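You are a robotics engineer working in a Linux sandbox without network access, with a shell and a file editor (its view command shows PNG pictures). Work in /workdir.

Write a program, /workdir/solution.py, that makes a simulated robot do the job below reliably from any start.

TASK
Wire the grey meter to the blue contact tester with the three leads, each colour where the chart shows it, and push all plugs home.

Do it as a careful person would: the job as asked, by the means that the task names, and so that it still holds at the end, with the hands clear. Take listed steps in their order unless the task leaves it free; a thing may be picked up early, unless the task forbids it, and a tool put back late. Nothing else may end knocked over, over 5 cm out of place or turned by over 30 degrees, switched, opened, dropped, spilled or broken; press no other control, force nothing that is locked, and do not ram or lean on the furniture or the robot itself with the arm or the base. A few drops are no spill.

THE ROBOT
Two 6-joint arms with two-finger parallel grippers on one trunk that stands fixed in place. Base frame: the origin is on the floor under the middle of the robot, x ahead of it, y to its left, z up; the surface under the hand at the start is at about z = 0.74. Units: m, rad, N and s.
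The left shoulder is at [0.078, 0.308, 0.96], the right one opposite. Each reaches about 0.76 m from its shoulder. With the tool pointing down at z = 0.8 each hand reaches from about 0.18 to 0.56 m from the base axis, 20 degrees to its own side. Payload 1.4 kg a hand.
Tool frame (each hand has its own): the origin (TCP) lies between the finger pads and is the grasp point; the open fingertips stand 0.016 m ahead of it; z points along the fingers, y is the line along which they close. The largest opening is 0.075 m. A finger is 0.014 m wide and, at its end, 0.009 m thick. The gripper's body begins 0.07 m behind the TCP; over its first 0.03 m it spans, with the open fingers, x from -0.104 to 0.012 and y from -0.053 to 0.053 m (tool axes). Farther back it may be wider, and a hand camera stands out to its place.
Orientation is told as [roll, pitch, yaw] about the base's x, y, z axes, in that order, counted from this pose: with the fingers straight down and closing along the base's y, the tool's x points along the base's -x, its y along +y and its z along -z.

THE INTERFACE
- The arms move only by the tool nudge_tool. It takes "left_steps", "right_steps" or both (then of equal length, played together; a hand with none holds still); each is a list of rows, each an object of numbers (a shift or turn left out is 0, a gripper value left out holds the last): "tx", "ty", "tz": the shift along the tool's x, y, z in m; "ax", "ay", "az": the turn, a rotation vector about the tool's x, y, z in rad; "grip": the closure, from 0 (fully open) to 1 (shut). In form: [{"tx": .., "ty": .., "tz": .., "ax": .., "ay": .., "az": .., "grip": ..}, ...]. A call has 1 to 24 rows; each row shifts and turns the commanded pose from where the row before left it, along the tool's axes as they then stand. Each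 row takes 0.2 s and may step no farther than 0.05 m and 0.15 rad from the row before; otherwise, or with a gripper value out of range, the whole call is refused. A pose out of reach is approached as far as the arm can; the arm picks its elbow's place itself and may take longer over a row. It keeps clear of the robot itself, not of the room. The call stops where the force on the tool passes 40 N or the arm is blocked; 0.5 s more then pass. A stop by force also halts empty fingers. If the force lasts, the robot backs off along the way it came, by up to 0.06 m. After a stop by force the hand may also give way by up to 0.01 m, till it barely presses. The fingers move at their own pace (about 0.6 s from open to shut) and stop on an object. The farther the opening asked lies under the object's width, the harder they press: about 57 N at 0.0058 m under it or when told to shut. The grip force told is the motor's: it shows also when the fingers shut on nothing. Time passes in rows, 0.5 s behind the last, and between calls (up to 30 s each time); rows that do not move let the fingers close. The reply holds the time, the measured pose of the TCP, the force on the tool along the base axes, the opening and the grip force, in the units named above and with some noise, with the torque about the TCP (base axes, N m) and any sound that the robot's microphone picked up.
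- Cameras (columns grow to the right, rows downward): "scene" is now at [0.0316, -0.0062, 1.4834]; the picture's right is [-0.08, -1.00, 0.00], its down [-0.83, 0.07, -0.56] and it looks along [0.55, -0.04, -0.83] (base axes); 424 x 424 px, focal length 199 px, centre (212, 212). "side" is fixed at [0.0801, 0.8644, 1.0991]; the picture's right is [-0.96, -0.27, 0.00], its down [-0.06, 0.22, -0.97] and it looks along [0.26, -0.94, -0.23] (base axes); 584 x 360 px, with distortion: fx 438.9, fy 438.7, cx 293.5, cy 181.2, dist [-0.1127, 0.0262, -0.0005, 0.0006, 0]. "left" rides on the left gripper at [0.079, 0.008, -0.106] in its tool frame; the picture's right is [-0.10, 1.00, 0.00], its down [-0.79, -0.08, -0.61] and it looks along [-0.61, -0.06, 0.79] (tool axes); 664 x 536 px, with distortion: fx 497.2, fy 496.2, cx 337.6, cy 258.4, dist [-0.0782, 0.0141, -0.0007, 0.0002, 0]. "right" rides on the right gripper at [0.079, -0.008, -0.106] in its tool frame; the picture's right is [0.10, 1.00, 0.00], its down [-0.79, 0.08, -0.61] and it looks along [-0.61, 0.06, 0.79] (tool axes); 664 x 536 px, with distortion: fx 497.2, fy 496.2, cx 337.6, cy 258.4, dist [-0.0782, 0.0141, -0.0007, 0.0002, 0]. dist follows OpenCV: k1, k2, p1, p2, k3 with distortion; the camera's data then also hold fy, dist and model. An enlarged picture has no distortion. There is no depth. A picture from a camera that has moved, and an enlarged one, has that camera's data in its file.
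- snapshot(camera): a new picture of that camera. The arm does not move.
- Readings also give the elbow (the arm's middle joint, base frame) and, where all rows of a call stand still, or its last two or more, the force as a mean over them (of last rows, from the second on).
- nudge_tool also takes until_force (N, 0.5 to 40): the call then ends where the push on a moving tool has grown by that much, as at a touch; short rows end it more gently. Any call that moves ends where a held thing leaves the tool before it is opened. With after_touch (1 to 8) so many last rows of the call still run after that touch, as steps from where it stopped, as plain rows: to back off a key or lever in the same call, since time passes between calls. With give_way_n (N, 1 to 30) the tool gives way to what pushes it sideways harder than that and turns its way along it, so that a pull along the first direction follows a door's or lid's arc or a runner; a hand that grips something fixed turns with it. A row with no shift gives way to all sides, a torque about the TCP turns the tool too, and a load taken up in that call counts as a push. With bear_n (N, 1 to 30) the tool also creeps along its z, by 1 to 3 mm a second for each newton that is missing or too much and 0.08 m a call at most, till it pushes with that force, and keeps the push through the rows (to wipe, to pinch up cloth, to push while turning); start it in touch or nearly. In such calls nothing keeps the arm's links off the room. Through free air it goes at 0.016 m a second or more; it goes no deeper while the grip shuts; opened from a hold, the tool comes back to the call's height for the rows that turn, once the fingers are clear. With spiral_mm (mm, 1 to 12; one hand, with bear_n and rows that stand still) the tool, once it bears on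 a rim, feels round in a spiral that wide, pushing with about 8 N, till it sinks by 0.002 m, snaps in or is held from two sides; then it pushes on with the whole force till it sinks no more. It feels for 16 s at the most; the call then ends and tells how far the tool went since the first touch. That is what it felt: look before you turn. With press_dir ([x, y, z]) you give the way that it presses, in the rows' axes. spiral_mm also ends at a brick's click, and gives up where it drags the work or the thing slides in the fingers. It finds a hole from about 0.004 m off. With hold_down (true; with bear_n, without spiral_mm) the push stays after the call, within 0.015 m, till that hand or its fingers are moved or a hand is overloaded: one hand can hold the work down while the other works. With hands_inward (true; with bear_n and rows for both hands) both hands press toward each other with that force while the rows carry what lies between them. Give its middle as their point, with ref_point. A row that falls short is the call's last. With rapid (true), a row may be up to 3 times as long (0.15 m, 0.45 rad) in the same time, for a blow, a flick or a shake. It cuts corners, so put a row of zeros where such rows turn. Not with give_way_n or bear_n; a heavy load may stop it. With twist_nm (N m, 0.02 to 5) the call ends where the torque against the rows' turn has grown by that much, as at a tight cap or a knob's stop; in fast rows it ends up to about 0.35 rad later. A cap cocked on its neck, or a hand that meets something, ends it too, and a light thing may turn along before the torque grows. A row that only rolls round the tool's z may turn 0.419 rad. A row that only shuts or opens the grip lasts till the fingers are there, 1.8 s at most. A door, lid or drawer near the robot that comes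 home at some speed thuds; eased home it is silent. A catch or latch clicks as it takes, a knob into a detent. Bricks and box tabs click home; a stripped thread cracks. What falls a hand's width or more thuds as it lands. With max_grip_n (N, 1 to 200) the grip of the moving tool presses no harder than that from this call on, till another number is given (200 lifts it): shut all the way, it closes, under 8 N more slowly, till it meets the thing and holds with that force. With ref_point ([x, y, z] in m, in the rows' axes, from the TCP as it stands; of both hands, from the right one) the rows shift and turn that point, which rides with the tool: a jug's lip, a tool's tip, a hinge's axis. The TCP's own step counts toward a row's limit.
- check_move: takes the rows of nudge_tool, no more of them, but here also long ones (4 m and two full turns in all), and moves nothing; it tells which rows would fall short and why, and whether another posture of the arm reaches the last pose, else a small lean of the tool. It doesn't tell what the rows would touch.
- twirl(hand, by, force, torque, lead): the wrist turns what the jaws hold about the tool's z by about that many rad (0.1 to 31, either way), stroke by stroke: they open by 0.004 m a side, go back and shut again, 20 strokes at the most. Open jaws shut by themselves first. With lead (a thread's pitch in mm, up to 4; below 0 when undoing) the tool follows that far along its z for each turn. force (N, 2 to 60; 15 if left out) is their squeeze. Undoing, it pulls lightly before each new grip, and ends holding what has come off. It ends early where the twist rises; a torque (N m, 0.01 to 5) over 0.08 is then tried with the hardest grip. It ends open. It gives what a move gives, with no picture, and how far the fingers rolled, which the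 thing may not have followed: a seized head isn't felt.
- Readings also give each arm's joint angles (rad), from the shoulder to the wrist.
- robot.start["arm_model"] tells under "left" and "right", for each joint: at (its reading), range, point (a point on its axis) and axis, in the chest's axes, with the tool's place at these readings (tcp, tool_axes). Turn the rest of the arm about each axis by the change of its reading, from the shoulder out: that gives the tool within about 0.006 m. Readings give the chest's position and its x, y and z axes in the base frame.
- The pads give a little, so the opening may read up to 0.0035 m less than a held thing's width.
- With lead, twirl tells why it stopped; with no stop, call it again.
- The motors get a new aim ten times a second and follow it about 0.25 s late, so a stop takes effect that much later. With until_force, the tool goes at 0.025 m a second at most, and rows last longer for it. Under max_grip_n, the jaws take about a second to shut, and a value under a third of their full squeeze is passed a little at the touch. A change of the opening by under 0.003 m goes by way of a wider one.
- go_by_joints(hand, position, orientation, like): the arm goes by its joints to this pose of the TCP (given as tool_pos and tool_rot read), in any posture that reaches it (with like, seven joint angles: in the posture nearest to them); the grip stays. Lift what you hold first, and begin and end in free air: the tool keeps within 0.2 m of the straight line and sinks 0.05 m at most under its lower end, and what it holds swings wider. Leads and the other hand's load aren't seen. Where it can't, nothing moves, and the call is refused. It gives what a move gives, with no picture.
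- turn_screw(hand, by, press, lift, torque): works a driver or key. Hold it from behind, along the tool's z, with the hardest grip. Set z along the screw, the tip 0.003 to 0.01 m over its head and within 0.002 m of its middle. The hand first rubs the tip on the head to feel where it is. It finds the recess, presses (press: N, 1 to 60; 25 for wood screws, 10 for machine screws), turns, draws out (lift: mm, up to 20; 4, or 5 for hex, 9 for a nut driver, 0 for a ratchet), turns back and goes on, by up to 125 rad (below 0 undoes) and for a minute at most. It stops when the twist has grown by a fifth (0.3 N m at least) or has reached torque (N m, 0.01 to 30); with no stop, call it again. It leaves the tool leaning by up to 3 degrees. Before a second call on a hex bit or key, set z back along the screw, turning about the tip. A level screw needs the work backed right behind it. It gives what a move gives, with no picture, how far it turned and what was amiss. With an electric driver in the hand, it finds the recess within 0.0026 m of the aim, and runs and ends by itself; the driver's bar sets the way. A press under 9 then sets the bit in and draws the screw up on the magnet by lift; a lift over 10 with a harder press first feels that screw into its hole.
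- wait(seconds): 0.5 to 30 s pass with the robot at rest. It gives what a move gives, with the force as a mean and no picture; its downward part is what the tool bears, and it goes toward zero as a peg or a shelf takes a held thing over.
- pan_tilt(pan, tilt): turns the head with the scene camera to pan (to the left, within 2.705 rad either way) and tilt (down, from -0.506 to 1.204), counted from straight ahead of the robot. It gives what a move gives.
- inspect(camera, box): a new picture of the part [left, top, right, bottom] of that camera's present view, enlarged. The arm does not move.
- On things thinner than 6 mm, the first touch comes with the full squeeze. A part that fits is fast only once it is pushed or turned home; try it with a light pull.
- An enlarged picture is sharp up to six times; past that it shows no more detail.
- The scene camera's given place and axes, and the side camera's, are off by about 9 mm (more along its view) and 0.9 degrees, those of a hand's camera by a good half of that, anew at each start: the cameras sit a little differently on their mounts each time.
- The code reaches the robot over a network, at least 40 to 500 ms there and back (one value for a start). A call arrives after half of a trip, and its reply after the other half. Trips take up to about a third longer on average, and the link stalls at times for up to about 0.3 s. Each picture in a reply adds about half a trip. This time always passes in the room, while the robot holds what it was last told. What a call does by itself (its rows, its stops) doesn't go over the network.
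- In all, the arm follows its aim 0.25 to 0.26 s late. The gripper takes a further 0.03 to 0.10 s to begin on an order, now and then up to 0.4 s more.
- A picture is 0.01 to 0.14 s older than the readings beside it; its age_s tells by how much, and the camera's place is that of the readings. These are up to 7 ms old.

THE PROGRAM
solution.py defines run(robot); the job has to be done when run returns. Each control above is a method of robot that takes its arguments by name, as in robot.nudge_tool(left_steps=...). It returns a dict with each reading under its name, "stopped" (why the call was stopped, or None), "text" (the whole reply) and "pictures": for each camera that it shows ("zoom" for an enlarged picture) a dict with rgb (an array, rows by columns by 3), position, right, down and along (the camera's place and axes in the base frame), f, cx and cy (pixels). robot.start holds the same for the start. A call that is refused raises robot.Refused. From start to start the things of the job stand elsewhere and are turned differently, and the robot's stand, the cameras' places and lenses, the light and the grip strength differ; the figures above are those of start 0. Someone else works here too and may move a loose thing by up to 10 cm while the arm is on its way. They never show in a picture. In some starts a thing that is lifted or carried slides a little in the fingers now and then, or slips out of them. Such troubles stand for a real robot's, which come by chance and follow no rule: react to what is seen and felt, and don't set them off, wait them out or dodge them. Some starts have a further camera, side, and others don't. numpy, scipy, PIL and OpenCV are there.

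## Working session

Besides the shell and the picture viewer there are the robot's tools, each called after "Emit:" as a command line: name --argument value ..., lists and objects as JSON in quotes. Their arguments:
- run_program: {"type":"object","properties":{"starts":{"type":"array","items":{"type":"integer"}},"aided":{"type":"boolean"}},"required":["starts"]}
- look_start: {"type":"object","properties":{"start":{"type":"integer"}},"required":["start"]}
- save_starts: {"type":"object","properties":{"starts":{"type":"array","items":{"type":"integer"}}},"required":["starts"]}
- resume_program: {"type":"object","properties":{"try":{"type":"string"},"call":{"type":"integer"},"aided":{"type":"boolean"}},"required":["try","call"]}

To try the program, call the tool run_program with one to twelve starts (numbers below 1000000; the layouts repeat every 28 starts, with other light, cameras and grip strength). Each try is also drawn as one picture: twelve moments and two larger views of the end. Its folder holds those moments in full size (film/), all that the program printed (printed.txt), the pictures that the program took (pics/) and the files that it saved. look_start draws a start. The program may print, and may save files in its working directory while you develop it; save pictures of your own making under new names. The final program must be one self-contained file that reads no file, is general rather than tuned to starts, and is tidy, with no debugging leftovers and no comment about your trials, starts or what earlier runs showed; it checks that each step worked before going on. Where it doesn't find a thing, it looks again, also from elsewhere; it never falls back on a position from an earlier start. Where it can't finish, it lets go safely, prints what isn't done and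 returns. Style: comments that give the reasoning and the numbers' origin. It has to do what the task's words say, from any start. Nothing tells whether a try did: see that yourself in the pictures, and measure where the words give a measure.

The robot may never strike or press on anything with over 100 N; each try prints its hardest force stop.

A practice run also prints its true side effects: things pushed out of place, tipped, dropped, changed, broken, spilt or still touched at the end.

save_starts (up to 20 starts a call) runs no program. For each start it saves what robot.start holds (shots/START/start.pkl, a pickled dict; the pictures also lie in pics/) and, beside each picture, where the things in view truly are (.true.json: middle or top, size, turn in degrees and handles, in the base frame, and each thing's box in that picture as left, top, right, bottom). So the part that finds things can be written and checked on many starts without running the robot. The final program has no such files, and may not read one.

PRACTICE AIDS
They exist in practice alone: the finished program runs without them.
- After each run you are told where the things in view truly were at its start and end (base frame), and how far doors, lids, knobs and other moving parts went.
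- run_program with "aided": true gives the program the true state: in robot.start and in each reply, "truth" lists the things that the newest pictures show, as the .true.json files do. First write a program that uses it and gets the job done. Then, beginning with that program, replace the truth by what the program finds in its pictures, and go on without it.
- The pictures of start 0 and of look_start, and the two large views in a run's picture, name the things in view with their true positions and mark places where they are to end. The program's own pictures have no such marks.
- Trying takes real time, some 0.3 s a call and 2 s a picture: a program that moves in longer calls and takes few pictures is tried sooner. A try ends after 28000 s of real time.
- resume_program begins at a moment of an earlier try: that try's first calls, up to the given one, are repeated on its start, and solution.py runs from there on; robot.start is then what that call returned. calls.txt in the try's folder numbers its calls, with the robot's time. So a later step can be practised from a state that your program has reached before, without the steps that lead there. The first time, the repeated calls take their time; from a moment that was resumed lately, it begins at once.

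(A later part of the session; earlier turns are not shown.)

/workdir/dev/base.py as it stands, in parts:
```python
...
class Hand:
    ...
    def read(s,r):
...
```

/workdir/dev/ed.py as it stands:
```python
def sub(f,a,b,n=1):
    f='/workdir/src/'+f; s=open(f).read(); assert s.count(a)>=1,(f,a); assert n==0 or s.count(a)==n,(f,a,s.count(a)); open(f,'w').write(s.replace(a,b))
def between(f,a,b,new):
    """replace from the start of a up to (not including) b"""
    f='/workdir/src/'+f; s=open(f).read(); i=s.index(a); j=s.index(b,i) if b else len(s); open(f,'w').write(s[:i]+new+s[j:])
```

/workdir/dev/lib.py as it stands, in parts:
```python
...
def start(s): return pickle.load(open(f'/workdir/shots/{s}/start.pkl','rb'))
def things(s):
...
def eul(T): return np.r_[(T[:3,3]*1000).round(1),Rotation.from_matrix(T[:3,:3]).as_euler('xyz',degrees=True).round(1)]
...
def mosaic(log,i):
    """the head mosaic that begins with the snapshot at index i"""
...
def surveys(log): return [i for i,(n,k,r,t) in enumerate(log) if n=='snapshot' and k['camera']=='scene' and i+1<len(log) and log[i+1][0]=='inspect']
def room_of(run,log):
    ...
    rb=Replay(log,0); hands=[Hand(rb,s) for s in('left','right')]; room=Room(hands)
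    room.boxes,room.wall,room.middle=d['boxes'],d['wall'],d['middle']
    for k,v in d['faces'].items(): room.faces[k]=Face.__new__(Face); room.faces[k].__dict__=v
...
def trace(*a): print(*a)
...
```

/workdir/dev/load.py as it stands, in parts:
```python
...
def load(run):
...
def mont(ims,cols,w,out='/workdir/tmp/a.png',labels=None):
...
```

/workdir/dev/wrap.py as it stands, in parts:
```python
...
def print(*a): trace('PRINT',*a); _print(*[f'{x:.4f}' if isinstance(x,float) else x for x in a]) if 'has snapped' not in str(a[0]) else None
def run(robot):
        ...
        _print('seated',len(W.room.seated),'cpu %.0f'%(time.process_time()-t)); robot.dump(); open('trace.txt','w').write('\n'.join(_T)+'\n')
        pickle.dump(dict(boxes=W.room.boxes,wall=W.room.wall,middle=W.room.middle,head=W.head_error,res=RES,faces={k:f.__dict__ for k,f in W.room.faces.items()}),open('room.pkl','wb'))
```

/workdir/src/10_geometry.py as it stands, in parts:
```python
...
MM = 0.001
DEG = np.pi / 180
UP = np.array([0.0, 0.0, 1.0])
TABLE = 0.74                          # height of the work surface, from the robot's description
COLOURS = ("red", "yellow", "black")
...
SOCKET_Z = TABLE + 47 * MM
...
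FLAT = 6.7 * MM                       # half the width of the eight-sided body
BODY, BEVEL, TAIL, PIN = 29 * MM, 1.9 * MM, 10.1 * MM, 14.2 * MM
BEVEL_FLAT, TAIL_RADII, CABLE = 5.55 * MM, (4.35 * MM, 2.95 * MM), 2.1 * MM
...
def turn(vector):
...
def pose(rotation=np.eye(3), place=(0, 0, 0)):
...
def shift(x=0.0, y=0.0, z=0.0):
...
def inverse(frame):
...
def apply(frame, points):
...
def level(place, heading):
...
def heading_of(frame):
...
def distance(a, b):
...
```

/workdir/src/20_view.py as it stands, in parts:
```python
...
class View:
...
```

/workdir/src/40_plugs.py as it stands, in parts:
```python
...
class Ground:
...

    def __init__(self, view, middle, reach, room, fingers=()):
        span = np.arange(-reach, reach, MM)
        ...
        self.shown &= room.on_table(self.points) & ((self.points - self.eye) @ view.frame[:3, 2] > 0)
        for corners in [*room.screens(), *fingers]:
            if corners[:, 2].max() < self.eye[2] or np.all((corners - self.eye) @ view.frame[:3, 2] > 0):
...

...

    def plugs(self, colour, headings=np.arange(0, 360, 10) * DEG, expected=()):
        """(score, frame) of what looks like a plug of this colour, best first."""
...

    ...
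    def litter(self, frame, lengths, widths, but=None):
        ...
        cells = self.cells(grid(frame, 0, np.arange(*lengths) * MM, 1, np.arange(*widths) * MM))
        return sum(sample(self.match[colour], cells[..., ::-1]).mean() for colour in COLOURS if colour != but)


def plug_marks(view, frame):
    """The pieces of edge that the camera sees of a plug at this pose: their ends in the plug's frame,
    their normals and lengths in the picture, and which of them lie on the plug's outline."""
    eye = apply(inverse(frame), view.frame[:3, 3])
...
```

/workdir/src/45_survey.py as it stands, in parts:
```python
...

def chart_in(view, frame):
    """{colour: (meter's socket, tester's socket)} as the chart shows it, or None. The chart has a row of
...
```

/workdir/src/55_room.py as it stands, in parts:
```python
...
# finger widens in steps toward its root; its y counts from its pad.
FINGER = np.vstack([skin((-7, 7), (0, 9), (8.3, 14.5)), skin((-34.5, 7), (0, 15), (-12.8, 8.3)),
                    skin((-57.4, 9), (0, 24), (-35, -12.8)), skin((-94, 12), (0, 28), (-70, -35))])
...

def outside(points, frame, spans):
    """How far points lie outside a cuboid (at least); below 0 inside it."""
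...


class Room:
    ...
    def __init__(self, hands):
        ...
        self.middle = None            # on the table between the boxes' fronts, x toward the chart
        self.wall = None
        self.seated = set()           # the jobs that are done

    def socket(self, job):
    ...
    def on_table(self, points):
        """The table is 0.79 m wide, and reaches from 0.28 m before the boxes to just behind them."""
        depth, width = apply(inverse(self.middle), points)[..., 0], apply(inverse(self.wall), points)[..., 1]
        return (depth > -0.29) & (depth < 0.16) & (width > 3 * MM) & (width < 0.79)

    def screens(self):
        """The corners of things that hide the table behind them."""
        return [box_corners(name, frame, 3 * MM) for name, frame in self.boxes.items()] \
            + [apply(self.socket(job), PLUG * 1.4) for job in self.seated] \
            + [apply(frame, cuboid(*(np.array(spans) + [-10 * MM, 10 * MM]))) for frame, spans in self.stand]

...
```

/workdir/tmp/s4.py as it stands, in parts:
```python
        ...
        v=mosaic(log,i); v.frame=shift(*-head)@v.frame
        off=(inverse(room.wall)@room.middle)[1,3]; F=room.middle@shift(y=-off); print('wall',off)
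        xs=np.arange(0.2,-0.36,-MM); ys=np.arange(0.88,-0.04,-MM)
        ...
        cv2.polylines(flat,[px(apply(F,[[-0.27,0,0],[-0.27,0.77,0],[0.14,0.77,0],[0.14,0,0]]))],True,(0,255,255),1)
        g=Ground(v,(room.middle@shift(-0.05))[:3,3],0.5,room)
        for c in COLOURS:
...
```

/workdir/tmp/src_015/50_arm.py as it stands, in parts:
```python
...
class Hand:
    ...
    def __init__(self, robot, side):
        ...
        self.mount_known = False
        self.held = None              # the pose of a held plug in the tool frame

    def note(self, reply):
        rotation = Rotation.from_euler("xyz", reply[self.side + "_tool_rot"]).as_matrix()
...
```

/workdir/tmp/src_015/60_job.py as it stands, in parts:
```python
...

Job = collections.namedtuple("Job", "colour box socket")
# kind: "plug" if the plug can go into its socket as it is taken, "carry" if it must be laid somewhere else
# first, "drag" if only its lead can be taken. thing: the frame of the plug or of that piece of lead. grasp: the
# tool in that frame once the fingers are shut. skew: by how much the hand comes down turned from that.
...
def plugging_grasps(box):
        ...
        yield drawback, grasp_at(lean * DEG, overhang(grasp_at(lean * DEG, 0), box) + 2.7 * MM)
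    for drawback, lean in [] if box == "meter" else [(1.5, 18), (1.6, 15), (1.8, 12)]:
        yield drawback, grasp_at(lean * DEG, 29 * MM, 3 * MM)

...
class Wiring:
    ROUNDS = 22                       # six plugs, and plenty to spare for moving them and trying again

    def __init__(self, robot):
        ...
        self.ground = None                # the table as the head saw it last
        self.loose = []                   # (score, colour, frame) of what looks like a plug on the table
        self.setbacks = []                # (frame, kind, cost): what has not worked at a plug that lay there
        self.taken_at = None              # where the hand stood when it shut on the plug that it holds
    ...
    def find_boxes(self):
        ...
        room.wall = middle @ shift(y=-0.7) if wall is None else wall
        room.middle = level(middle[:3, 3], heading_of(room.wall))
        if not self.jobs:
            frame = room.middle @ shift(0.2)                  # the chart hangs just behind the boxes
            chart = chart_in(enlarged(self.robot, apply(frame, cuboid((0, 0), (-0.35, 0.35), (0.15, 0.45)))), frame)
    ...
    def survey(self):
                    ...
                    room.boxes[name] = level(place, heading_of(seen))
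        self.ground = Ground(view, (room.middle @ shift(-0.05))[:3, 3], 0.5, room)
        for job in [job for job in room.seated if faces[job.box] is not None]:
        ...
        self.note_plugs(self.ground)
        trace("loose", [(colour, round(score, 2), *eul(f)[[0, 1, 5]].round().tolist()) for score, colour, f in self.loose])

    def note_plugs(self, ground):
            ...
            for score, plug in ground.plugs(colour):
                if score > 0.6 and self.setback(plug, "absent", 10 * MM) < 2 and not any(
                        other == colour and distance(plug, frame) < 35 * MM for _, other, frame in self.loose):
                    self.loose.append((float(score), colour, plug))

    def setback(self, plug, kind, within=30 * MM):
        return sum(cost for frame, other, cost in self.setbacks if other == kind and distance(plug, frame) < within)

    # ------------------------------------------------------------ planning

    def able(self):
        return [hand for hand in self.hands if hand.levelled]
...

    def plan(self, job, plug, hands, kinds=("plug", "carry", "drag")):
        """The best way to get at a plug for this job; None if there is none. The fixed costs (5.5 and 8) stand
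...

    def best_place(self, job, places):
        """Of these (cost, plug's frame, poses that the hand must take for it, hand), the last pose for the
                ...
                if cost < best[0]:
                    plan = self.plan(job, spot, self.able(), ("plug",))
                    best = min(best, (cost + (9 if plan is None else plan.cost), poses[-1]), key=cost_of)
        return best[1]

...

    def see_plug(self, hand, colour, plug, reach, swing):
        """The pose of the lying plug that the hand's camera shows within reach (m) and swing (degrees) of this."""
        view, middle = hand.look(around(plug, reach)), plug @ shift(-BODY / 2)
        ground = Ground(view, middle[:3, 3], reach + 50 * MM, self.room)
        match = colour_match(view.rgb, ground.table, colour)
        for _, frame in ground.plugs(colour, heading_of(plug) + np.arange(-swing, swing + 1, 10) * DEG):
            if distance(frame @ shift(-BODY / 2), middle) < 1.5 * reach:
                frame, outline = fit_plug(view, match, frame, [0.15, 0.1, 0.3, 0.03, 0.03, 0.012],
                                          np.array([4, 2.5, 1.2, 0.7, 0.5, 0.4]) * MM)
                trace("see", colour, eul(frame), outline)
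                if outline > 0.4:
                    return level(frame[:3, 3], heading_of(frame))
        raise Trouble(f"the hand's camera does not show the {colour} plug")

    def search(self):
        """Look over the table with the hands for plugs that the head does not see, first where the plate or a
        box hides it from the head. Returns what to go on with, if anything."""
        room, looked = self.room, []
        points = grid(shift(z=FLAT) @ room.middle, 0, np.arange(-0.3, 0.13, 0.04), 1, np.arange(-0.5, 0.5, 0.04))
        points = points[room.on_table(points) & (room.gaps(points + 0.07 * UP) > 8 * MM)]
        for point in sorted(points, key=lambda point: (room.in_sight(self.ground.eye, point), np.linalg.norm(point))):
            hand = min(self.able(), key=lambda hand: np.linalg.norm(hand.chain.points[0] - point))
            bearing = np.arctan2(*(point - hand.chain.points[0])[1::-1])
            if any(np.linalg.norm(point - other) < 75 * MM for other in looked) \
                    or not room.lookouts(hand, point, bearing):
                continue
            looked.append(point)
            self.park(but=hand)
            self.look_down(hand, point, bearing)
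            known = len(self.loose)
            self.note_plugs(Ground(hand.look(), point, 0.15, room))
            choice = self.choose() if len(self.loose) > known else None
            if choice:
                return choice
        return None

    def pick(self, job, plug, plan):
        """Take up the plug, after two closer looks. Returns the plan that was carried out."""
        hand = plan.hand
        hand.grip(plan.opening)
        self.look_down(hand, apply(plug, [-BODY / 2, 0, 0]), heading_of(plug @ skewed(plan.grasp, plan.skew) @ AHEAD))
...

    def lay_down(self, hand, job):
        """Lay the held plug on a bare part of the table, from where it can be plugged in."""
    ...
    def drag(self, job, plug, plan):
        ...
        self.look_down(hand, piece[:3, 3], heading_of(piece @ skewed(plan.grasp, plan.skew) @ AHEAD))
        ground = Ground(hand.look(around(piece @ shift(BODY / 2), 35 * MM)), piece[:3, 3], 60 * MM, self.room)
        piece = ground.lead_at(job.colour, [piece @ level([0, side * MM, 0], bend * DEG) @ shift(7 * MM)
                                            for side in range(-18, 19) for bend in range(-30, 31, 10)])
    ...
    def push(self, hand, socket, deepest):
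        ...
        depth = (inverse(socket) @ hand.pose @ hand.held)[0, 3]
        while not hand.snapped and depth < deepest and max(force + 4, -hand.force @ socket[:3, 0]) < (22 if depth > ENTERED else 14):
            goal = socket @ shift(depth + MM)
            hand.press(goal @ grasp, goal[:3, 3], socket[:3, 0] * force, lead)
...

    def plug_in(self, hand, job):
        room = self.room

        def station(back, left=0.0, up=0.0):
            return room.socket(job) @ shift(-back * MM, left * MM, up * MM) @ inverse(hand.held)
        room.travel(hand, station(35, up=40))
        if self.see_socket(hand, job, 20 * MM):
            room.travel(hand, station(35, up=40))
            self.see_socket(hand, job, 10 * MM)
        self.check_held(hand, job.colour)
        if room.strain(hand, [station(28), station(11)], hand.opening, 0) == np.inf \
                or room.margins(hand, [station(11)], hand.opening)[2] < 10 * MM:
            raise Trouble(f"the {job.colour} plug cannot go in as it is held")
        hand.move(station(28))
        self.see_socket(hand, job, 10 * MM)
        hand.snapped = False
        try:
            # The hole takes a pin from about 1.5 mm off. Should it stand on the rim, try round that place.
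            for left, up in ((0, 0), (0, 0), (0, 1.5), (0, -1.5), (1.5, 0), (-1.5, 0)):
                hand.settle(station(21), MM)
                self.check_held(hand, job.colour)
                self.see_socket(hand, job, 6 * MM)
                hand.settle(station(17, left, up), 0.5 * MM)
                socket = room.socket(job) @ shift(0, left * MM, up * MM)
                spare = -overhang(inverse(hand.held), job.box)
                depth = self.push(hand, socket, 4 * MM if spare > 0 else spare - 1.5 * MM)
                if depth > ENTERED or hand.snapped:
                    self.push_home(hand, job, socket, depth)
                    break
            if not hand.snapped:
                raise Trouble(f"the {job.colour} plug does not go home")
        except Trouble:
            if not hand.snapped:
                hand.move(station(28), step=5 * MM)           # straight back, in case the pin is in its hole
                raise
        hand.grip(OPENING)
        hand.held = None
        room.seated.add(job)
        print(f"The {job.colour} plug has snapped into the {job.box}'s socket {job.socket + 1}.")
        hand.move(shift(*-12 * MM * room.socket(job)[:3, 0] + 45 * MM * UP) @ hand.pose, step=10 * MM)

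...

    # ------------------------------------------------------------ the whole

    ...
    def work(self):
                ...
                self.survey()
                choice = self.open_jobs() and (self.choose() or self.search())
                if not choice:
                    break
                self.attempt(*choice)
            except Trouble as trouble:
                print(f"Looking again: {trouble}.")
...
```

View /workdir/tmp/b.png

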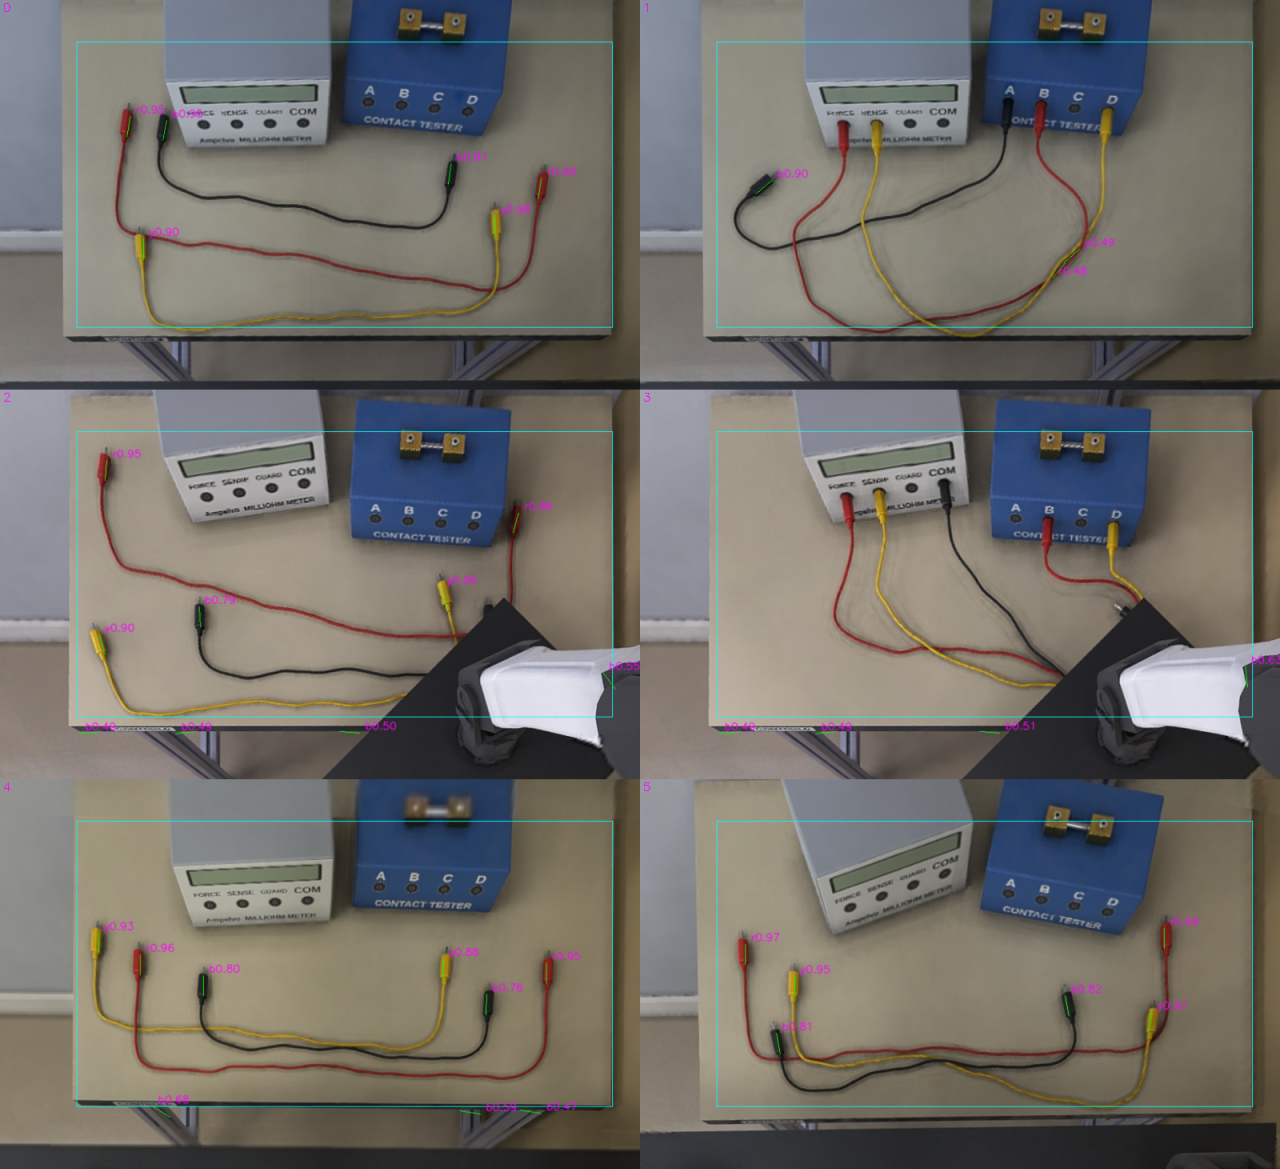

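```bash
cd /workdir && python3 - <<'E'
exec(open('/workdir/dev/ed.py').read())
# table front, arm screens
sub('45_survey.py','''def chart_in(view, frame):''','''def front_in(view, middle):
    """Where along the frame's x the table's front edge lies: its side is dark."""
    depths = np.arange(-0.2, -0.36, -0.002)
    flat, _ = view.flatten(grid(middle, 0, depths, 1, np.arange(-0.35, 0.35, 0.005)))
    # The plate may hide half of the edge, and is dark too.
    light = np.percentile(np.log(flat[..., 0] + 8), 70, axis=1)
    return depths[np.argmax(light < light[0] - 0.3) - 1]


def chart_in(view, frame):''')
sub('55_room.py','''        self.wall = None
''','''        self.wall = None
        self.front = None             # the table's front edge, along the middle's x
''')
sub('55_room.py','''and reaches from 0.28 m before the boxes to just behind them.''','''and ends just behind the boxes.''')
sub('55_room.py','(depth > -0.29)','(depth > self.front + 8 * MM)')
sub('55_room.py','''def outside(points''','''def arm_screens(hand):
    """The corners of the parts of an arm that may hide the table: the upper arm and each step of the fingers."""
    elbow, ball = hand.chain.solve([hand.read])[2][0, 0], cuboid(*[(-50 * MM, 50 * MM)] * 3)
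    fingers = [(cuboid(*spans) * MM + [0, hand.opening / 2, 0]) * [1, side, 1]
               for spans in FINGER_STEPS for side in (1, -1)]
    return [np.vstack([ball + hand.chain.points[0] + 0.08 * UP, ball + elbow]), *apply(hand.pose, fingers)]


def outside(points''')
between('55_room.py','FINGER = np.vstack','PALM =','''FINGER_STEPS = [((-7, 7), (0, 9), (8.3, 14.5)), ((-34.5, 7), (0, 15), (-12.8, 8.3)),
                ((-57.4, 9), (0, 24), (-35, -12.8)), ((-94, 12), (0, 28), (-70, -35))]
FINGER = np.vstack([skin(*spans) for spans in FINGER_STEPS])
''')
sub('40_plugs.py','room, fingers=()):','room, arms):')
sub('40_plugs.py','[*room.screens(), *fingers]','room.screens(arms)')
sub('55_room.py','''    def screens(self):
        """The corners of things that hide the table behind them."""
        return [box_corners(name, frame, 3 * MM) for name, frame in self.boxes.items()] \\
''','''    def screens(self, hands):
        """The corners of things that hide the table behind them."""
        return [corners for hand in hands for corners in arm_screens(hand)] \\
            + [box_corners(name, frame, 3 * MM) for name, frame in self.boxes.items()] \\
''')
sub('50_arm.py','''        self.held = None              # the pose of a held plug in the tool frame
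''','''        self.held = None              # the pose of a held plug in the tool frame
        self.taken = None             # the same, as it was when the fingers shut
''')
f='60_job.py'
sub(f,'''Job = collections.namedtuple("Job", "colour box socket")
''','''Job = collections.namedtuple("Job", "colour box socket")
Loose = collections.namedtuple("Loose", "score colour frame ground")      # what looks like a plug, and where seen
''')
sub(f,'[(1.5, 18), (1.6, 15), (1.8, 12)]','[(1.5, 18), (2.0, 15)]')
sub(f,'ROUNDS = 22 ','ROUNDS = 36 ')
sub(f,'''        self.loose = []                   # (score, colour, frame) of what looks like a plug on the table
''','''        self.loose = []                   # what looks like a plug on the table
        self.searched = []                # points of the table at which a hand has looked in vain
''')
sub(f,'''        room.middle = level(middle[:3, 3], heading_of(room.wall))
''','''        room.middle = level(middle[:3, 3], heading_of(room.wall))
        room.front = front_in(view, room.middle)
''')
sub(f,'0.5, room)','0.5, room, self.hands)')
sub(f,'for score, colour, f in self.loose])','for score, colour, f, _ in self.loose])')
between(f,'                if score > 0.6 and self.setback','    def setback','''                if score > 0.6 and self.setback(plug, "absent", 10 * MM) < 2 and not any(
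                        other.colour == colour and distance(plug, other.frame) < 35 * MM for other in self.loose):
                    self.loose.append(Loose(float(score), colour, plug, ground))

    def missing(self):
        """The colours of which fewer plugs are plain to see than are still wanted."""
        return list(collections.Counter(job.colour for job in self.open_jobs())
                    - collections.Counter(plug.colour for plug in self.loose if plug.score > 0.68))

''')
between(f,'    def plan(self','    def best_place','''    def plan(self, job, plug, ground, hands, kinds=("plug", "carry", "drag")):
        """The best way to get at a plug for this job; None if there is none. The fixed costs (5.5 and 8) stand
        for the further steps and risks of carrying and dragging. A lead that lies across the plug covers a
        tenth of it, and would come between the fingers: then it is better to draw the plug out."""
        plans = [Plan(np.inf, *[None] * 6)]
        across = 90 * max(ground.litter(plug, (-38, -2), (-4, 5), job.colour) - 0.03, 0)
        for hand, (drawback, grasp) in itertools.product(hands, plugging_grasps(job.box)):
            cost = drawback + across + self.setback(plug, "plug") + self.plugging_strain(hand, job, grasp)
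            if cost < min(plans, key=cost_of).cost:
                plans.append(self.picking("plug", hand, plug, grasp, cost))
        cost = 5.5 + across + self.setback(plug, "carry")
        if "carry" in kinds and cost < min(plans, key=cost_of).cost:
            plans += [self.picking("carry", hand, plug, grasp, cost)
                      for hand in hands for grasp in carrying_grasps(BODY / 2, FLAT - 0.5 * MM)]
        for i, piece in enumerate(ground.lead(job.colour, plug) if "drag" in kinds else []):
            cost = 8 + self.setback(plug, "drag") + 0.1 * i + 12 * ground.litter_beside(piece, 0)
            if i >= 2 and cost < min(plans, key=cost_of).cost:
                plans += [self.picking("drag", hand, piece, grasp, cost)
                          for hand in hands for grasp in carrying_grasps(0, CABLE - 0.3 * MM)]
        best = min(plans, key=cost_of)
        return best if best.cost < np.inf else None

    def choose(self, plugs):
        """(job, plug, plan) to go on with: a plug that is plain to see, easy to take and clear of other
        leads, and of these one near the middle, where the leads of seated plugs will come to hang. Each
        end of a lead goes to the nearer box, so that no lead is looped."""
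        options = []
        for score, colour, plug, ground in plugs:
            job = min((job for job in self.open_jobs() if job.colour == colour),
                      key=lambda job: distance(plug, self.room.boxes[job.box]))
            plan = self.plan(job, plug, ground, self.able())
            if plan is not None:
                aside = abs((inverse(self.room.middle) @ plug)[1, 3])
                options.append((8 * max(0.75 - score, 0) + 0.1 * plan.cost + 3 * ground.litter_beside(plug, -25)
                                + 4 * aside + 2 * self.setback(plug, "absent", 10 * MM), job, plug, plan))
        return min(options, key=cost_of)[1:] if options else None

''')
sub('40_plugs.py','''for colour in COLOURS if colour != but)
''','''for colour in COLOURS if colour != but)

    def litter_beside(self, frame, middle):
        """How much other leads cover the table where the fingers come down beside this place (mm)."""
        return sum(self.litter(frame, (middle - 15, middle + 15), span) for span in ((11, 22), (-22, -11)))
''')
sub(f,'''                    plan = self.plan(job, spot, self.able(), ("plug",))
                    best = min(best, (cost + (9 if plan is None else plan.cost), poses[-1]), key=cost_of)
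''','''                    plan = self.plan(job, spot, self.ground, self.able(), ("plug",))
                    cost += 9 if plan is None else plan.cost
                    cost += 3 * (not self.room.in_sight(self.ground.eye, apply(spot, [REAR, 0, 0])))
                    best = min(best, (cost, poses[-1]), key=cost_of)
''')
between(f,'    def see_plug','    def lay_down','''    def see_plug(self, hand, colour, plug, reach, swing):
        """The pose of the lying plug that the hand's camera shows within reach (m) and swing (degrees) of this
        one, and the ground round it."""
        view, middle = hand.look(around(plug, reach)), plug @ shift(-BODY / 2)
        ground = Ground(view, middle[:3, 3], reach + 70 * MM, self.room, [hand])
        match, fits = colour_match(view.rgb, ground.table, colour), [(0.0, None)]
        headings = heading_of(plug) + np.arange(-swing, swing + 1, 10) * DEG
        for _, frame in ground.plugs(colour, headings, [middle[:3, 3]]):
            if distance(frame @ shift(-BODY / 2), middle) < 1.5 * reach and max(fits, key=cost_of)[0] < 0.75:
                fits.append(fit_plug(view, match, frame, [0.15, 0.1, 0.3, 0.03, 0.03, 0.012],
                                     np.array([4, 2.5, 1.2, 0.7, 0.5, 0.4]) * MM)[::-1])
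                trace("see", colour, eul(fits[-1][1]), fits[-1][0])
        outline, frame = max(fits, key=cost_of)
        if outline < 0.42:
            raise Trouble(f"the hand's camera does not show the {colour} plug")
        return level(frame[:3, 3], heading_of(frame)), ground

    def search(self, everywhere):
        """Look with the hands for the plugs that the head misses: where the plate or a box hides the table from
        it, or else everywhere. Returns what to go on with, if anything."""
        room, wanted = self.room, self.missing()
        points = grid(shift(z=FLAT) @ room.middle, 0, np.arange(-0.24, 0.13, 0.04), 1, np.arange(-0.5, 0.5, 0.04))
        points = points[room.on_table(points) & (room.gaps(points + 0.07 * UP) > 8 * MM)]
        points = sorted(points, key=lambda point: (not self.ground.hides(point), np.linalg.norm(point)))
        for point in points if everywhere else filter(self.ground.hides, points):
            hand = min(self.able(), key=lambda hand: np.linalg.norm(hand.chain.points[0] - point))
            bearing = np.arctan2(*(point - hand.chain.points[0])[1::-1])
            if any(np.linalg.norm(point - other) < 70 * MM for other in self.searched) \\
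                    or not room.lookouts(hand, point, bearing):
                continue
            self.searched.append(point)
            self.park(but=hand)
            self.look_down(hand, point, bearing)
            known = len(self.loose)
            self.note_plugs(Ground(hand.look(), point, 0.16, room, [hand]))
            trace("search", point, [(colour, round(score, 2), *eul(f)[[0, 1, 5]].round().tolist()) for score, colour, f, _ in self.loose[known:]])
            choice = self.choose(plug for plug in self.loose[known:] if everywhere or plug.colour in wanted)
            if choice:
                self.searched.pop()
                return choice
        return None

    def pick(self, job, plug, plan):
        """Take up the plug, after two closer looks. Returns the plan that was carried out."""
        hand, spot = plan.hand, plug
        hand.grip(plan.opening)
        self.look_down(hand, apply(plug, [-BODY / 2, 0, 0]), heading_of(plug @ skewed(plan.grasp, plan.skew) @ AHEAD))
        try:
            plug, ground = self.see_plug(hand, job.colour, plug, 45 * MM, 180)
        except Trouble:
            self.setbacks += [(spot, "absent", 1), (spot, "plug", 5), (spot, "carry", 5)]
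            raise
        for _ in range(2):
            plan = self.plan(job, plug, ground, [hand], ("plug", "carry"))
            if plan is None:
                break
            hand.grip(plan.opening)
            self.room.travel(hand, *above(plug @ skewed(plan.grasp, plan.skew), 30))
            plug, _ = self.see_plug(hand, job.colour, plug, 18 * MM, 20)
            trace("plan", plan.kind, plan.cost, plan.skew / DEG, eul(plan.grasp))
            if self.room.strain(hand, [plug @ skewed(plan.grasp, plan.skew)], plan.opening, 0) < np.inf:
                self.take(job, plug, plan)
                return plan
        self.setbacks += [(spot, "plug", 8), (spot, "carry", 8)]
        raise Trouble(f"the fingers have no room at the {job.colour} plug")

    def take(self, job, plug, plan):
        hand = plan.hand
        high = hand.lower(plug @ skewed(plan.grasp, plan.skew), tip_height(plan.grasp) + FLAT)
        hand.grip(0)
        trace("grip", high * 1000, hand.opening * 1000, hand.force)
        if not HOLDING[0] < hand.opening < HOLDING[1]:
            raise Trouble(f"the fingers did not get the {job.colour} plug by its flats")
        hand.held = hand.taken = inverse(shift(z=np.clip(high - MM, -2 * MM, 3 * MM)) @ plan.grasp)
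        self.taken_at = hand.pose
        hand.move(*above(hand.pose, 45), limit=SNAG)
        if plan.kind == "plug":
            self.check_held(hand, job.colour)

    def check_held(self, hand, colour):
        """Measure how the plug sits in the fingers; it may have slid or slipped out."""
        view = hand.look(around(hand.pose @ hand.held, 8 * MM))
        if hand.opening < HOLDING[0]:
            raise Trouble(f"the {colour} plug slipped out of the fingers")
        plug, fit = held_plug(view, hand.pose @ hand.held)
        if covered(view, plug, colour) > 0.15:
            trace("covered", covered(view, plug, colour))
            raise Caught(f"another lead lies between the fingers with the {colour} plug")
        # The picture tells the distance from the camera only to 2.5 mm. Unless the plug has slid, it sits at
        # the pads as it was taken: to 2.5 mm lengthwise, and to 1 mm in height, since the table was felt.
        pads = apply(inverse(hand.taken), [0, 0, 10 * MM]) * [1, 0, 0]
        slides = np.linspace(-6, 6, 49)[:, None] * MM * unit(apply(plug, [REAR, 0, 0]) - view.frame[:3, 3])
        off = (apply(inverse(hand.pose @ hand.taken), apply(plug, pads) + slides) - pads) / [2.5 * MM, 2.5 * MM, MM]
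        costs = ((slides / (2.5 * MM)) ** 2).sum(1) + 4 * np.log1p((off ** 2).sum(1) / 4)
        hand.held = inverse(hand.pose) @ shift(*slides[costs.argmin()]) @ plug
        trace("held", eul(inverse(hand.held))[[0, 1, 2, 4]], "slide", (costs.argmin() - 24) / 4, fit, covered(view, plug, colour))

''')
sub(f,'piece[:3, 3], 60 * MM, self.room)','piece[:3, 3], 60 * MM,\n                        self.room, [hand])')
sub('40_plugs.py','''    def plugs(self''','''    def hides(self, point):
        return sample(self.shown.astype(np.float32), self.cells(point[None])[..., ::-1])[0] < 0.5

    def plugs(self''')
between(f,'        while not hand.snapped and depth < deepest','            goal = socket @ shift(depth + MM)','''        while not hand.snapped and depth < deepest:
            against, *aside = -hand.force @ socket[:3, :3]
            if max(force + 4, against) > (22 if depth > ENTERED else 14) or np.hypot(*aside) > 16:
                break
''')
between(f,'    def plug_in(self','    # ------------------------------------------------------------ the whole','''    def plug_in(self, hand, job):
        room = self.room

        def station(back, up=0.0):
            return room.socket(job) @ shift(-back * MM, 0, up * MM) @ inverse(hand.held)

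        def check_room():
            if room.strain(hand, [station(28), station(11)], hand.opening, 0) == np.inf \\
                    or room.margins(hand, [station(11)], hand.opening)[2] < 10 * MM:
                raise Trouble(f"the {job.colour} plug cannot go in as it is held")
        room.travel(hand, station(35, up=40))
        if self.see_socket(hand, job, 20 * MM):
            room.travel(hand, station(35, up=40))
            self.see_socket(hand, job, 10 * MM)
        self.check_held(hand, job.colour)
        check_room()
        hand.move(station(28), limit=SNAG)
        self.see_socket(hand, job, 10 * MM)
        hand.snapped = False
        try:
            # The hole takes a pin from about 1.5 mm off. The camera looks along the plug from above, so it
            # tells left from right well and the height less well: if the pin stands on the rim, try that.
            for up in (0, 0, -1.5, 1.5, -3, 3):
                hand.settle(station(21), MM)
                self.check_held(hand, job.colour)
                self.see_socket(hand, job, 6 * MM)
                check_room()
                hand.settle(station(17, up), 0.5 * MM)
                socket = room.socket(job) @ shift(z=up * MM)
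                spare = -overhang(inverse(hand.held), job.box)
                depth = self.push(hand, socket, 4 * MM if spare > 0 else spare - 1.5 * MM)
                if hand.snapped or (depth > ENTERED and self.stays_in(hand, job)):
                    self.push_home(hand, job)
                    break
            if not hand.snapped:
                raise Trouble(f"the {job.colour} plug does not go home")
        except Trouble:
            if not hand.snapped:                              # straight back, in case the pin is in its hole
                hand.move(shift(*-25 * MM * room.socket(job)[:3, 0]) @ hand.pose, step=5 * MM)
                raise
        hand.grip(OPENING)
        hand.held = None
        room.seated.add(job)
        print(f"The {job.colour} plug has snapped into the {job.box}'s socket {job.socket + 1}.")
        hand.move(shift(*-12 * MM * room.socket(job)[:3, 0] + 45 * MM * UP) @ hand.pose, step=10 * MM)

    def stays_in(self, hand, job):
        """Whether the pictures show the pin so far in its hole that the fingers may let go. A pin that stands
        on the rim lets the hand go on too, by tipping the plug."""
        self.check_held(hand, job.colour)
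        self.see_socket(hand, job, 6 * MM)
        plug = inverse(self.room.socket(job)) @ hand.pose @ hand.held
        trace("stays", eul(plug))
        return plug[0, 3] > 5 * MM - PIN and np.hypot(*plug[1:3, 3]) < 2.5 * MM and abs(plug[2, 0]) < 6 * DEG

    def push_home(self, hand, job):
        """Where the fingers have come to the face before the plug is home, take it farther back, by its tail
        if need be, and push again."""
        for _ in range(2):
            if not hand.snapped:
                socket = self.room.socket(job)
                plug = socket @ shift((inverse(socket) @ hand.pose @ hand.held)[0, 3])
                grasp = inverse(plug) @ hand.pose
                grasp = shift(-max(overhang(grasp, job.box) + 5 * MM, 3 * MM), -grasp[1, 3]) @ grasp
                hand.grip(OPENING)
                hand.settle(plug @ grasp, 0.7 * MM)
                hand.grip(0)
                trace("regrip", hand.opening * 1000, eul(grasp))
                if hand.opening < 2 * CABLE:
                    raise Trouble(f"the {job.colour} plug fell from its socket")
                hand.held = hand.taken = inverse(hand.pose) @ plug
                self.push(hand, socket, 4 * MM)

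''')
sub(f,'''                choice = self.open_jobs() and (self.choose() or self.search())
                if not choice:
                    break
                self.attempt(*choice)
''','''                if not self.open_jobs():
                    break
                # A hidden plug comes first, before other leads are laid over it.
                choice = (self.missing() and self.search(False)) or self.choose(self.loose)
                if not choice:
                    self.searched = []
                    choice = self.search(True)
                if not choice:
                    break
                self.attempt(*choice)
''')
E
sed -i 's/pickle.dump(dict(boxes=W.room.boxes,/pickle.dump(dict(front=W.room.front,boxes=W.room.boxes,/' dev/wrap.py
sed -i "s/room.boxes,room.wall,room.middle=d\['boxes'\],d\['wall'\],d\['middle'\]/room.boxes,room.wall,room.middle,room.front=d['boxes'],d['wall'],d['middle'],d.get('front',-0.28)/" dev/lib.py
sed -i "s/0.5,room)/0.5,room,[(h.note(log[i-1][2]) if 'left_opening' in log[i-1][2] else None) or h for h in hands])/; s/print('wall',off)/room.front=front_in(v,room.middle); print('wall',off,room.front)/" tmp/s4.py
./build.sh; python3 tmp/s4.py 015_start2:2 015_start20:31 015_start14:2 015_start3:2 | grep wall
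cat > tmp/c4.py <<'E'
exec(open('/workdir/dev/lib.py').read())
for run in sys.argv[1:]:
    log=load(run); i=surveys(log)[0]; v=mosaic(log,i)
    whole=View(log[i][2]['pictures']['scene']); near=min([whole.on_plane(p[0],UP*SOCKET_Z,UP) for p in blue_patches(whole.rgb)],key=np.linalg.norm)
    B=boxes_in(v,near)
    if len(B)<2: print(run,'no boxes'); continue
    middle=level([*(B['meter']+B['tester'])[:2,3]/2,TABLE],heading_of(B['meter']+B['tester']))
    patch,_=v.flatten(grid(middle,0,np.arange(-0.14,-0.03,0.005),1,np.arange(-0.2,0.2,0.005)))
    wall=wall_in(v,middle,np.median(patch,axis=(0,1))); middle=level(middle[:3,3],heading_of(wall))
    j=surveys(log)[1]; ch=chart_in(mosaic(log,j),middle@shift(0.2))
    print(run,round(front_in(v,middle),3),ch)
E
python3 tmp/c4.py 015_start2 015_start20 015_start14 015_start3 010_start1 010_start16 010_start22 010_start24 010_start25 010_start26 010_start5 010_start6 010_start8 2>&1 | tail -14
```

```text
wall 0.401 -0.2800000000000001
wall 0.38900000000000007 -0.2820000000000001
wall 0.38900000000000007 -0.26200000000000007
wall 0.40100000000000013 -0.2860000000000001
015_start2 -0.28 {'red': (0, 1), 'yellow': (1, 3), 'black': (3, 0)}
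015_start20 -0.284 None
015_start14 -0.262 {'red': (0, 1), 'yellow': (1, 3), 'black': (3, 0)}
015_start3 -0.284 {'red': (0, 1), 'yellow': (1, 3), 'black': (3, 0)}
Traceback (most recent call last):
  File "/workdir/tmp/c4.py", line 9, in <module>
    wall=wall_in(v,middle,np.median(patch,axis=(0,1))); middle=level(middle[:3,3],heading_of(wall))
                                                                                  ~~~~~~~~~~^^^^^^
  File "/workdir/src/10_geometry.py", line 73, in heading_of
    return np.arctan2(frame[1, 0], frame[0, 0])
                      ~~~~~^^^^^^
TypeError: 'NoneType' object is not subscriptable
```

```bash
cd /workdir && cat > tmp/c5.py <<'E'
exec(open('/workdir/dev/lib.py').read())
ims=[]
for a in sys.argv[1:]:
    run,j=a.split(':'); log=load(run); room,hands,head=room_of(run,log); v=mosaic(log,int(j)); fr=shift(*head)@room.middle@shift(0.2)
    flat,_=v.flatten(grid(fr,2,np.arange(0.60,0.15,-MM),1,np.arange(0.42,-0.42,-MM))); ims.append(flat); print(chart_in(v,fr))
mont(ims,2,640)
E
python3 tmp/c5.py 015_start20:8 015_start20:19
```

```text
None
{'red': (0, 1), 'yellow': (1, 3), 'black': (3, 0)}
```

View /workdir/tmp/a.png

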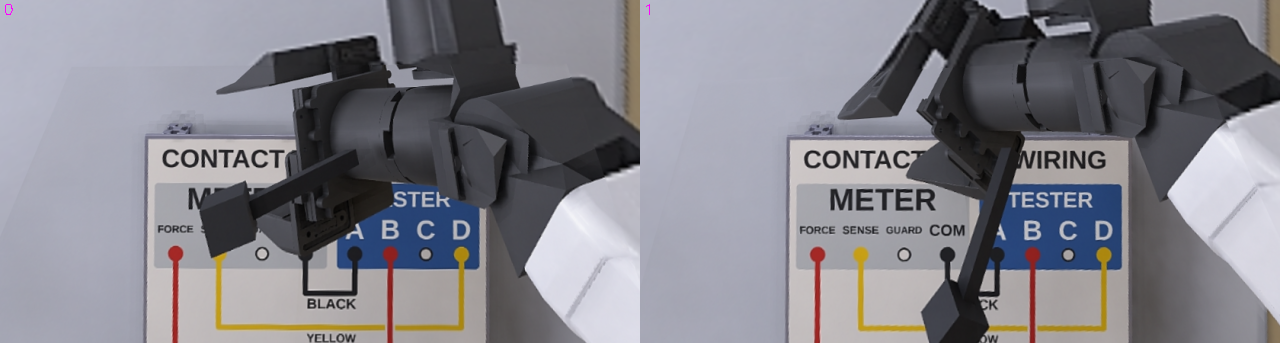

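```bash
cd /workdir && cat > tmp/pk.py <<'E'
exec(open('/workdir/dev/lib.py').read())
class R: pass
L={}
for s in (0,1,16,20,24,8,22,5):
    r=R(); r.start=start(s); hands=[Hand(r,x) for x in('left','right')]
    B={x['name']:x for x in things(s) if 'plug' not in x['name']}
    fs=[level(b['centre'],(b['yaw']+90)*DEG)@shift(-0.065) for b in B.values()]
    mid=level([*(fs[0]+fs[1])[:2,3]/2,TABLE],heading_of(fs[0]+fs[1]))
    L[s]=(hands,mid,View(r.start['pictures']['scene']).frame[:3,3])
def clear(eye,pts,rad,targets):
    d=unit(targets-eye); v=pts-eye; al=d@v.T
    return (np.sqrt(np.maximum((v**2).sum(1)-al**2,0))-rad).min()
HP=hand_points(0.075)[::7]
for sw,h,rad,lean,roll in itertools.product((0,15,25),(1.3,1.38,1.45),(0.25,0.31,0.38),(75,95),(90,)):
    out=[]; rm=9
    for s,(hands,mid,eye) in L.items():
        c=t=9
        for hand,inw in zip(hands,(-1,1)):
            base=hand.chain.points[0]; bearing=np.arctan2(*(hand.chain.tool[:3,3]-base)[1::-1])
            goal=level([*base[:2],h],inw*np.clip(inw*bearing,sw*DEG,max(15,sw)*DEG))@pose(leaning(lean*DEG)@turn([0,0,inw*roll*DEG]),[rad,0,0])
            a,room,links=hand.chain.solve([goal]); rm=min(rm,room[0])
            pts=np.vstack([apply(goal,HP),links[0]]); rr=np.r_[np.zeros(len(HP)),ARM_RADII-0.005]
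            c=min(c,clear(eye,pts,rr,grid(mid@shift(0.2),1,np.linspace(-.2,.2,9),2,[0.245,0.3,0.355]).reshape(-1,3)))
            t=min(t,clear(eye,pts,rr,grid(mid,0,np.linspace(-.2,.1,7),1,np.linspace(-.36,.36,13)).reshape(-1,3)))
        out.append(f'{c*1000:4.0f}/{t*1000:3.0f}')
    if rm>0.05: print(sw,h,rad,lean,roll,f'{rm:.2f}',*out)
E
python3 tmp/pk.py
```

```text
Traceback (most recent call last):
  File "/workdir/tmp/pk.py", line 8, in <module>
    mid=level([*(fs[0]+fs[1])[:2,3]/2,TABLE],heading_of(fs[0]+fs[1]))
                       ~~^^^
IndexError: list index out of range
```

```bash
cd /workdir && sed -i 's/    mid=level(\[\*(fs\[0\]+fs\[1\])/    fs=fs if len(fs)>1 else [fs[0],fs[0]@shift(y=0.23 if "tester" in list(B)[0] else -0.23)]\n&/' tmp/pk.py && python3 tmp/pk.py
```

```text
0 1.3 0.25 75 90 0.56   85/ 50    0/ 16    2/ 20    0/  6    2/  7    0/ 53   69/ 47   88/ 58
0 1.3 0.25 95 90 0.44   95/ 29    2/  7    1/ 11    1/ -3    2/ -2    0/ 34   77/ 27  101/ 43
0 1.3 0.31 75 90 0.54   49/ 51   -0/ 15   -8/ 20  -12/  6   -5/  6    1/ 46   37/ 69   51/ 54
0 1.3 0.31 95 90 0.46   56/ 28  -31/ -2  -32/ -3  -37/-15  -35/-10   -1/ 25   40/ 43   59/ 31
0 1.3 0.38 75 90 0.46   21/ 98  -14/ -1   -7/  2  -15/-12  -16/ -7    1/ 28    7/101   23/ 97
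0 1.3 0.38 95 90 0.47   15/ 70  -34/-11  -38/-11  -31/-23  -29/-19  -26/ 16    4/ 92   17/ 71
0 1.38 0.25 75 90 0.16   98/ 92   24/ -8   14/ -5   12/-21   19/-17   20/ 29   84/ 98   97/ 94
0 1.38 0.25 95 90 0.44   93/ 69    5/ 16    1/ 21    1/  9    1/  8    2/ 52   80/ 74   95/ 73
0 1.38 0.31 75 90 0.14   67/107   37/-10   35/ -7   27/-21   31/-17   39/ 25   61/ 94   67/106
0 1.38 0.31 95 90 0.46   60/ 83   11/ 19    7/ 21    3/  6    5/ 10    9/ 48   44/ 99   62/ 83
0 1.38 0.38 75 90 0.08   56/ 80   -6/-35    1/-32   -7/-44   -8/-41   28/ -5   65/ 70   48/118
0 1.38 0.38 95 90 0.47   26/114   -9/  2   -1/  5  -11/ -8   -9/ -5   17/ 32   33/103   22/121
0 1.45 0.25 95 90 0.24  100/112   58/ -6   45/ -1   42/-14   48/-14   48/ 33   92/116  101/112
0 1.45 0.31 95 90 0.22   80/125   36/ -2   40/ -0   29/-15   32/-11   65/ 34   81/106   77/129
0 1.45 0.38 95 90 0.15   83/ 94    6/-22   12/-19    3/-32    6/-28   35/ 10   95/ 81   75/129
15 1.3 0.25 75 90 0.56   84/ 49   -8/ 34   -5/ 22  -15/ 18  -13/ 25    1/ 29   67/ 44   88/ 58
15 1.3 0.25 95 90 0.44   95/ 28   -8/  9   -1/  4   -9/ -1  -10/  3    2/  2   75/ 23  101/ 43
15 1.3 0.31 75 90 0.54   48/ 50  -10/ 21  -20/ 23  -20/ 11  -15/ 15  -12/ 48   32/ 64   51/ 54
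15 1.3 0.31 95 90 0.46   55/ 26  -35/ -7  -30/ -7  -31/-19  -30/-14  -30/ 20   36/ 38   59/ 31
15 1.3 0.38 75 90 0.46   20/ 97  -29/ -1  -23/  2  -32/-11  -31/ -6   -2/ 29    8/101   23/ 72
15 1.3 0.38 95 90 0.47   14/ 69  -32/-17  -36/-16  -34/-28  -30/-24  -32/ 11    0/ 88   17/ 51
15 1.38 0.25 75 90 0.16   98/ 91    4/  6    4/  9    4/ -6    3/ -3    7/ 43   82/ 94   97/ 94
15 1.38 0.25 95 90 0.44   92/ 69    2/ 36    1/ 40   -2/ 26    1/ 27    3/ 52   78/ 70   95/ 73
15 1.38 0.31 75 90 0.14   66/106   17/ -4    9/ -1    9/-15   14/-11   11/ 31   56/ 95   67/106
15 1.38 0.31 95 90 0.46   59/ 81    0/ 23   -1/ 26   -7/ 13   -4/ 18    0/ 51   40/ 94   62/ 83
15 1.38 0.38 75 90 0.08   54/ 80  -21/-40  -12/-36  -22/-49  -19/-45   13/-10   61/ 70   48/118
15 1.38 0.38 95 90 0.47   25/114  -22/  4  -16/  6  -24/ -6  -25/ -2   -6/ 31   29/103   22/ 99
15 1.45 0.25 95 90 0.24   99/111   38/ 13   24/ 16   20/  2   27/  3   28/ 52   89/117  101/112
15 1.45 0.31 95 90 0.22   79/125   27/  8   31/ 11   20/ -4   24/ -0   42/ 45   76/107   77/129
15 1.45 0.38 95 90 0.15   82/ 94   -5/-22   -5/-19  -12/-32   -6/-28   14/ 11   91/ 81   75/129
25 1.3 0.25 75 90 0.56   67/ 34  -20/ 13  -17/  2  -26/  5  -25/  6    3/  6   56/ 30   67/ 48
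25 1.3 0.25 95 90 0.44   67/ 13  -20/  4  -11/  3  -16/ -4  -19/  2    1/  4   45/  9   70/ 33
25 1.3 0.31 75 90 0.54   31/ 23  -19/ 22  -29/ 15  -30/ 12  -25/ 16  -21/ 19   14/ 41   35/ 25
25 1.3 0.31 95 90 0.46   24/  6  -33/ -9  -32/ -9  -34/-21  -38/-16  -33/  5    1/ 14   25/  5
25 1.3 0.38 75 90 0.46    5/ 73  -35/ -1  -29/  2  -35/-11  -36/ -6  -12/ 25    1/ 89    1/ 37
25 1.3 0.38 95 90 0.47    4/ 46  -38/-20  -30/-19  -29/-29  -36/-26  -33/  8    1/ 60    1/ 15
25 1.38 0.25 75 90 0.16   78/ 75    2/ 14    1/ 16    2/  2    2/  5    2/ 51   61/ 75   80/ 78
25 1.38 0.25 95 90 0.44   68/ 53   -2/ 42   -4/ 28  -14/ 24   -9/ 31    1/ 32   53/ 50   69/ 59
25 1.38 0.31 75 90 0.14   45/ 78    9/ -1    4/  2    1/-11    5/ -8    4/ 34   36/ 91   43/ 77
25 1.38 0.31 95 90 0.46   40/ 54   -8/ 25   -9/ 28  -14/ 15  -12/ 20   -4/ 45   27/ 68   37/ 54
25 1.38 0.38 75 90 0.08   30/ 76  -25/-43  -19/-40  -27/-52  -27/-46    5/-12   40/ 66   21/ 94
25 1.38 0.38 95 90 0.47    8/ 94  -31/  4  -22/  4  -33/ -5  -29/ -2  -17/ 25   12/104    6/ 64
25 1.45 0.25 95 90 0.24   89/ 92   25/ 23   10/ 26    5/ 11   13/ 14   14/ 63   78/ 96   93/ 93
25 1.45 0.31 95 90 0.22   57/102   22/ 13   26/ 16   16/  2   19/  5   23/ 50   55/114   55/ 99
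25 1.45 0.38 95 90 0.15   59/ 94  -11/-22  -15/-19  -19/-32  -13/-28    3/ 11   73/ 81   50/112
```

```bash
cd /workdir && cat > tmp/pk2.py <<'E'
exec(open('/workdir/dev/lib.py').read())
run='015_start20'; log=pickle.load(open(f'runs/{run}/log.pkl','rb'))[:1]
for p in log[0][2]['pictures'].values(): p['rgb']=cv2.imdecode(p['rgb'],1)
room,hands,head=room_of(run,log); hand=hands[1]; base=hand.chain.points[0]; print(apply(inverse(room.wall),base))
for sw,h,rad,lean in [(0,1.3,.31,75),(15,1.3,.31,75),(0,1.38,.31,75),(0,1.38,.25,75),(0,1.45,.31,95),(15,1.45,.31,95),(15,1.45,.25,95),(0,1.4,.33,80),(-10,1.4,.33,80)]:
    goal=level([*base[:2],h],sw*DEG)@pose(leaning(lean*DEG)@turn([0,0,90*DEG]),[rad,0,0])
    a,r,links=hand.chain.solve([goal]); print(sw,h,rad,lean,links[0,0],np.array(room.margins(hand,[goal],0.075)).ravel()*1000)
E
python3 tmp/pk2.py
```

```text
[-0.33  0.21  0.18]
0 1.3 0.31 75 [-0.04 -0.27  1.19] [540.73  97.76 503.91]
15 1.3 0.31 75 [-0.04 -0.3   1.19] [540.73  76.18 503.91]
0 1.38 0.31 75 [ 0.03 -0.29  1.22] [144.92 132.13 583.91]
0 1.38 0.25 75 [ 0.   -0.27  1.21] [159.53 126.15 583.91]
0 1.45 0.31 95 [ 0.01 -0.28  1.21] [219.89 121.66 638.65]
15 1.45 0.31 95 [ 0.01 -0.3   1.21] [219.89 110.21 638.65]
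15 1.45 0.25 95 [-0.03 -0.28  1.2 ] [239.88  99.83 638.65]
0 1.4 0.33 80 [ 0.04 -0.29  1.22] [138.04 136.38 601.57]
-10 1.4 0.33 80 [ 0.04 -0.29  1.22] [138.04 139.77 601.57]
```

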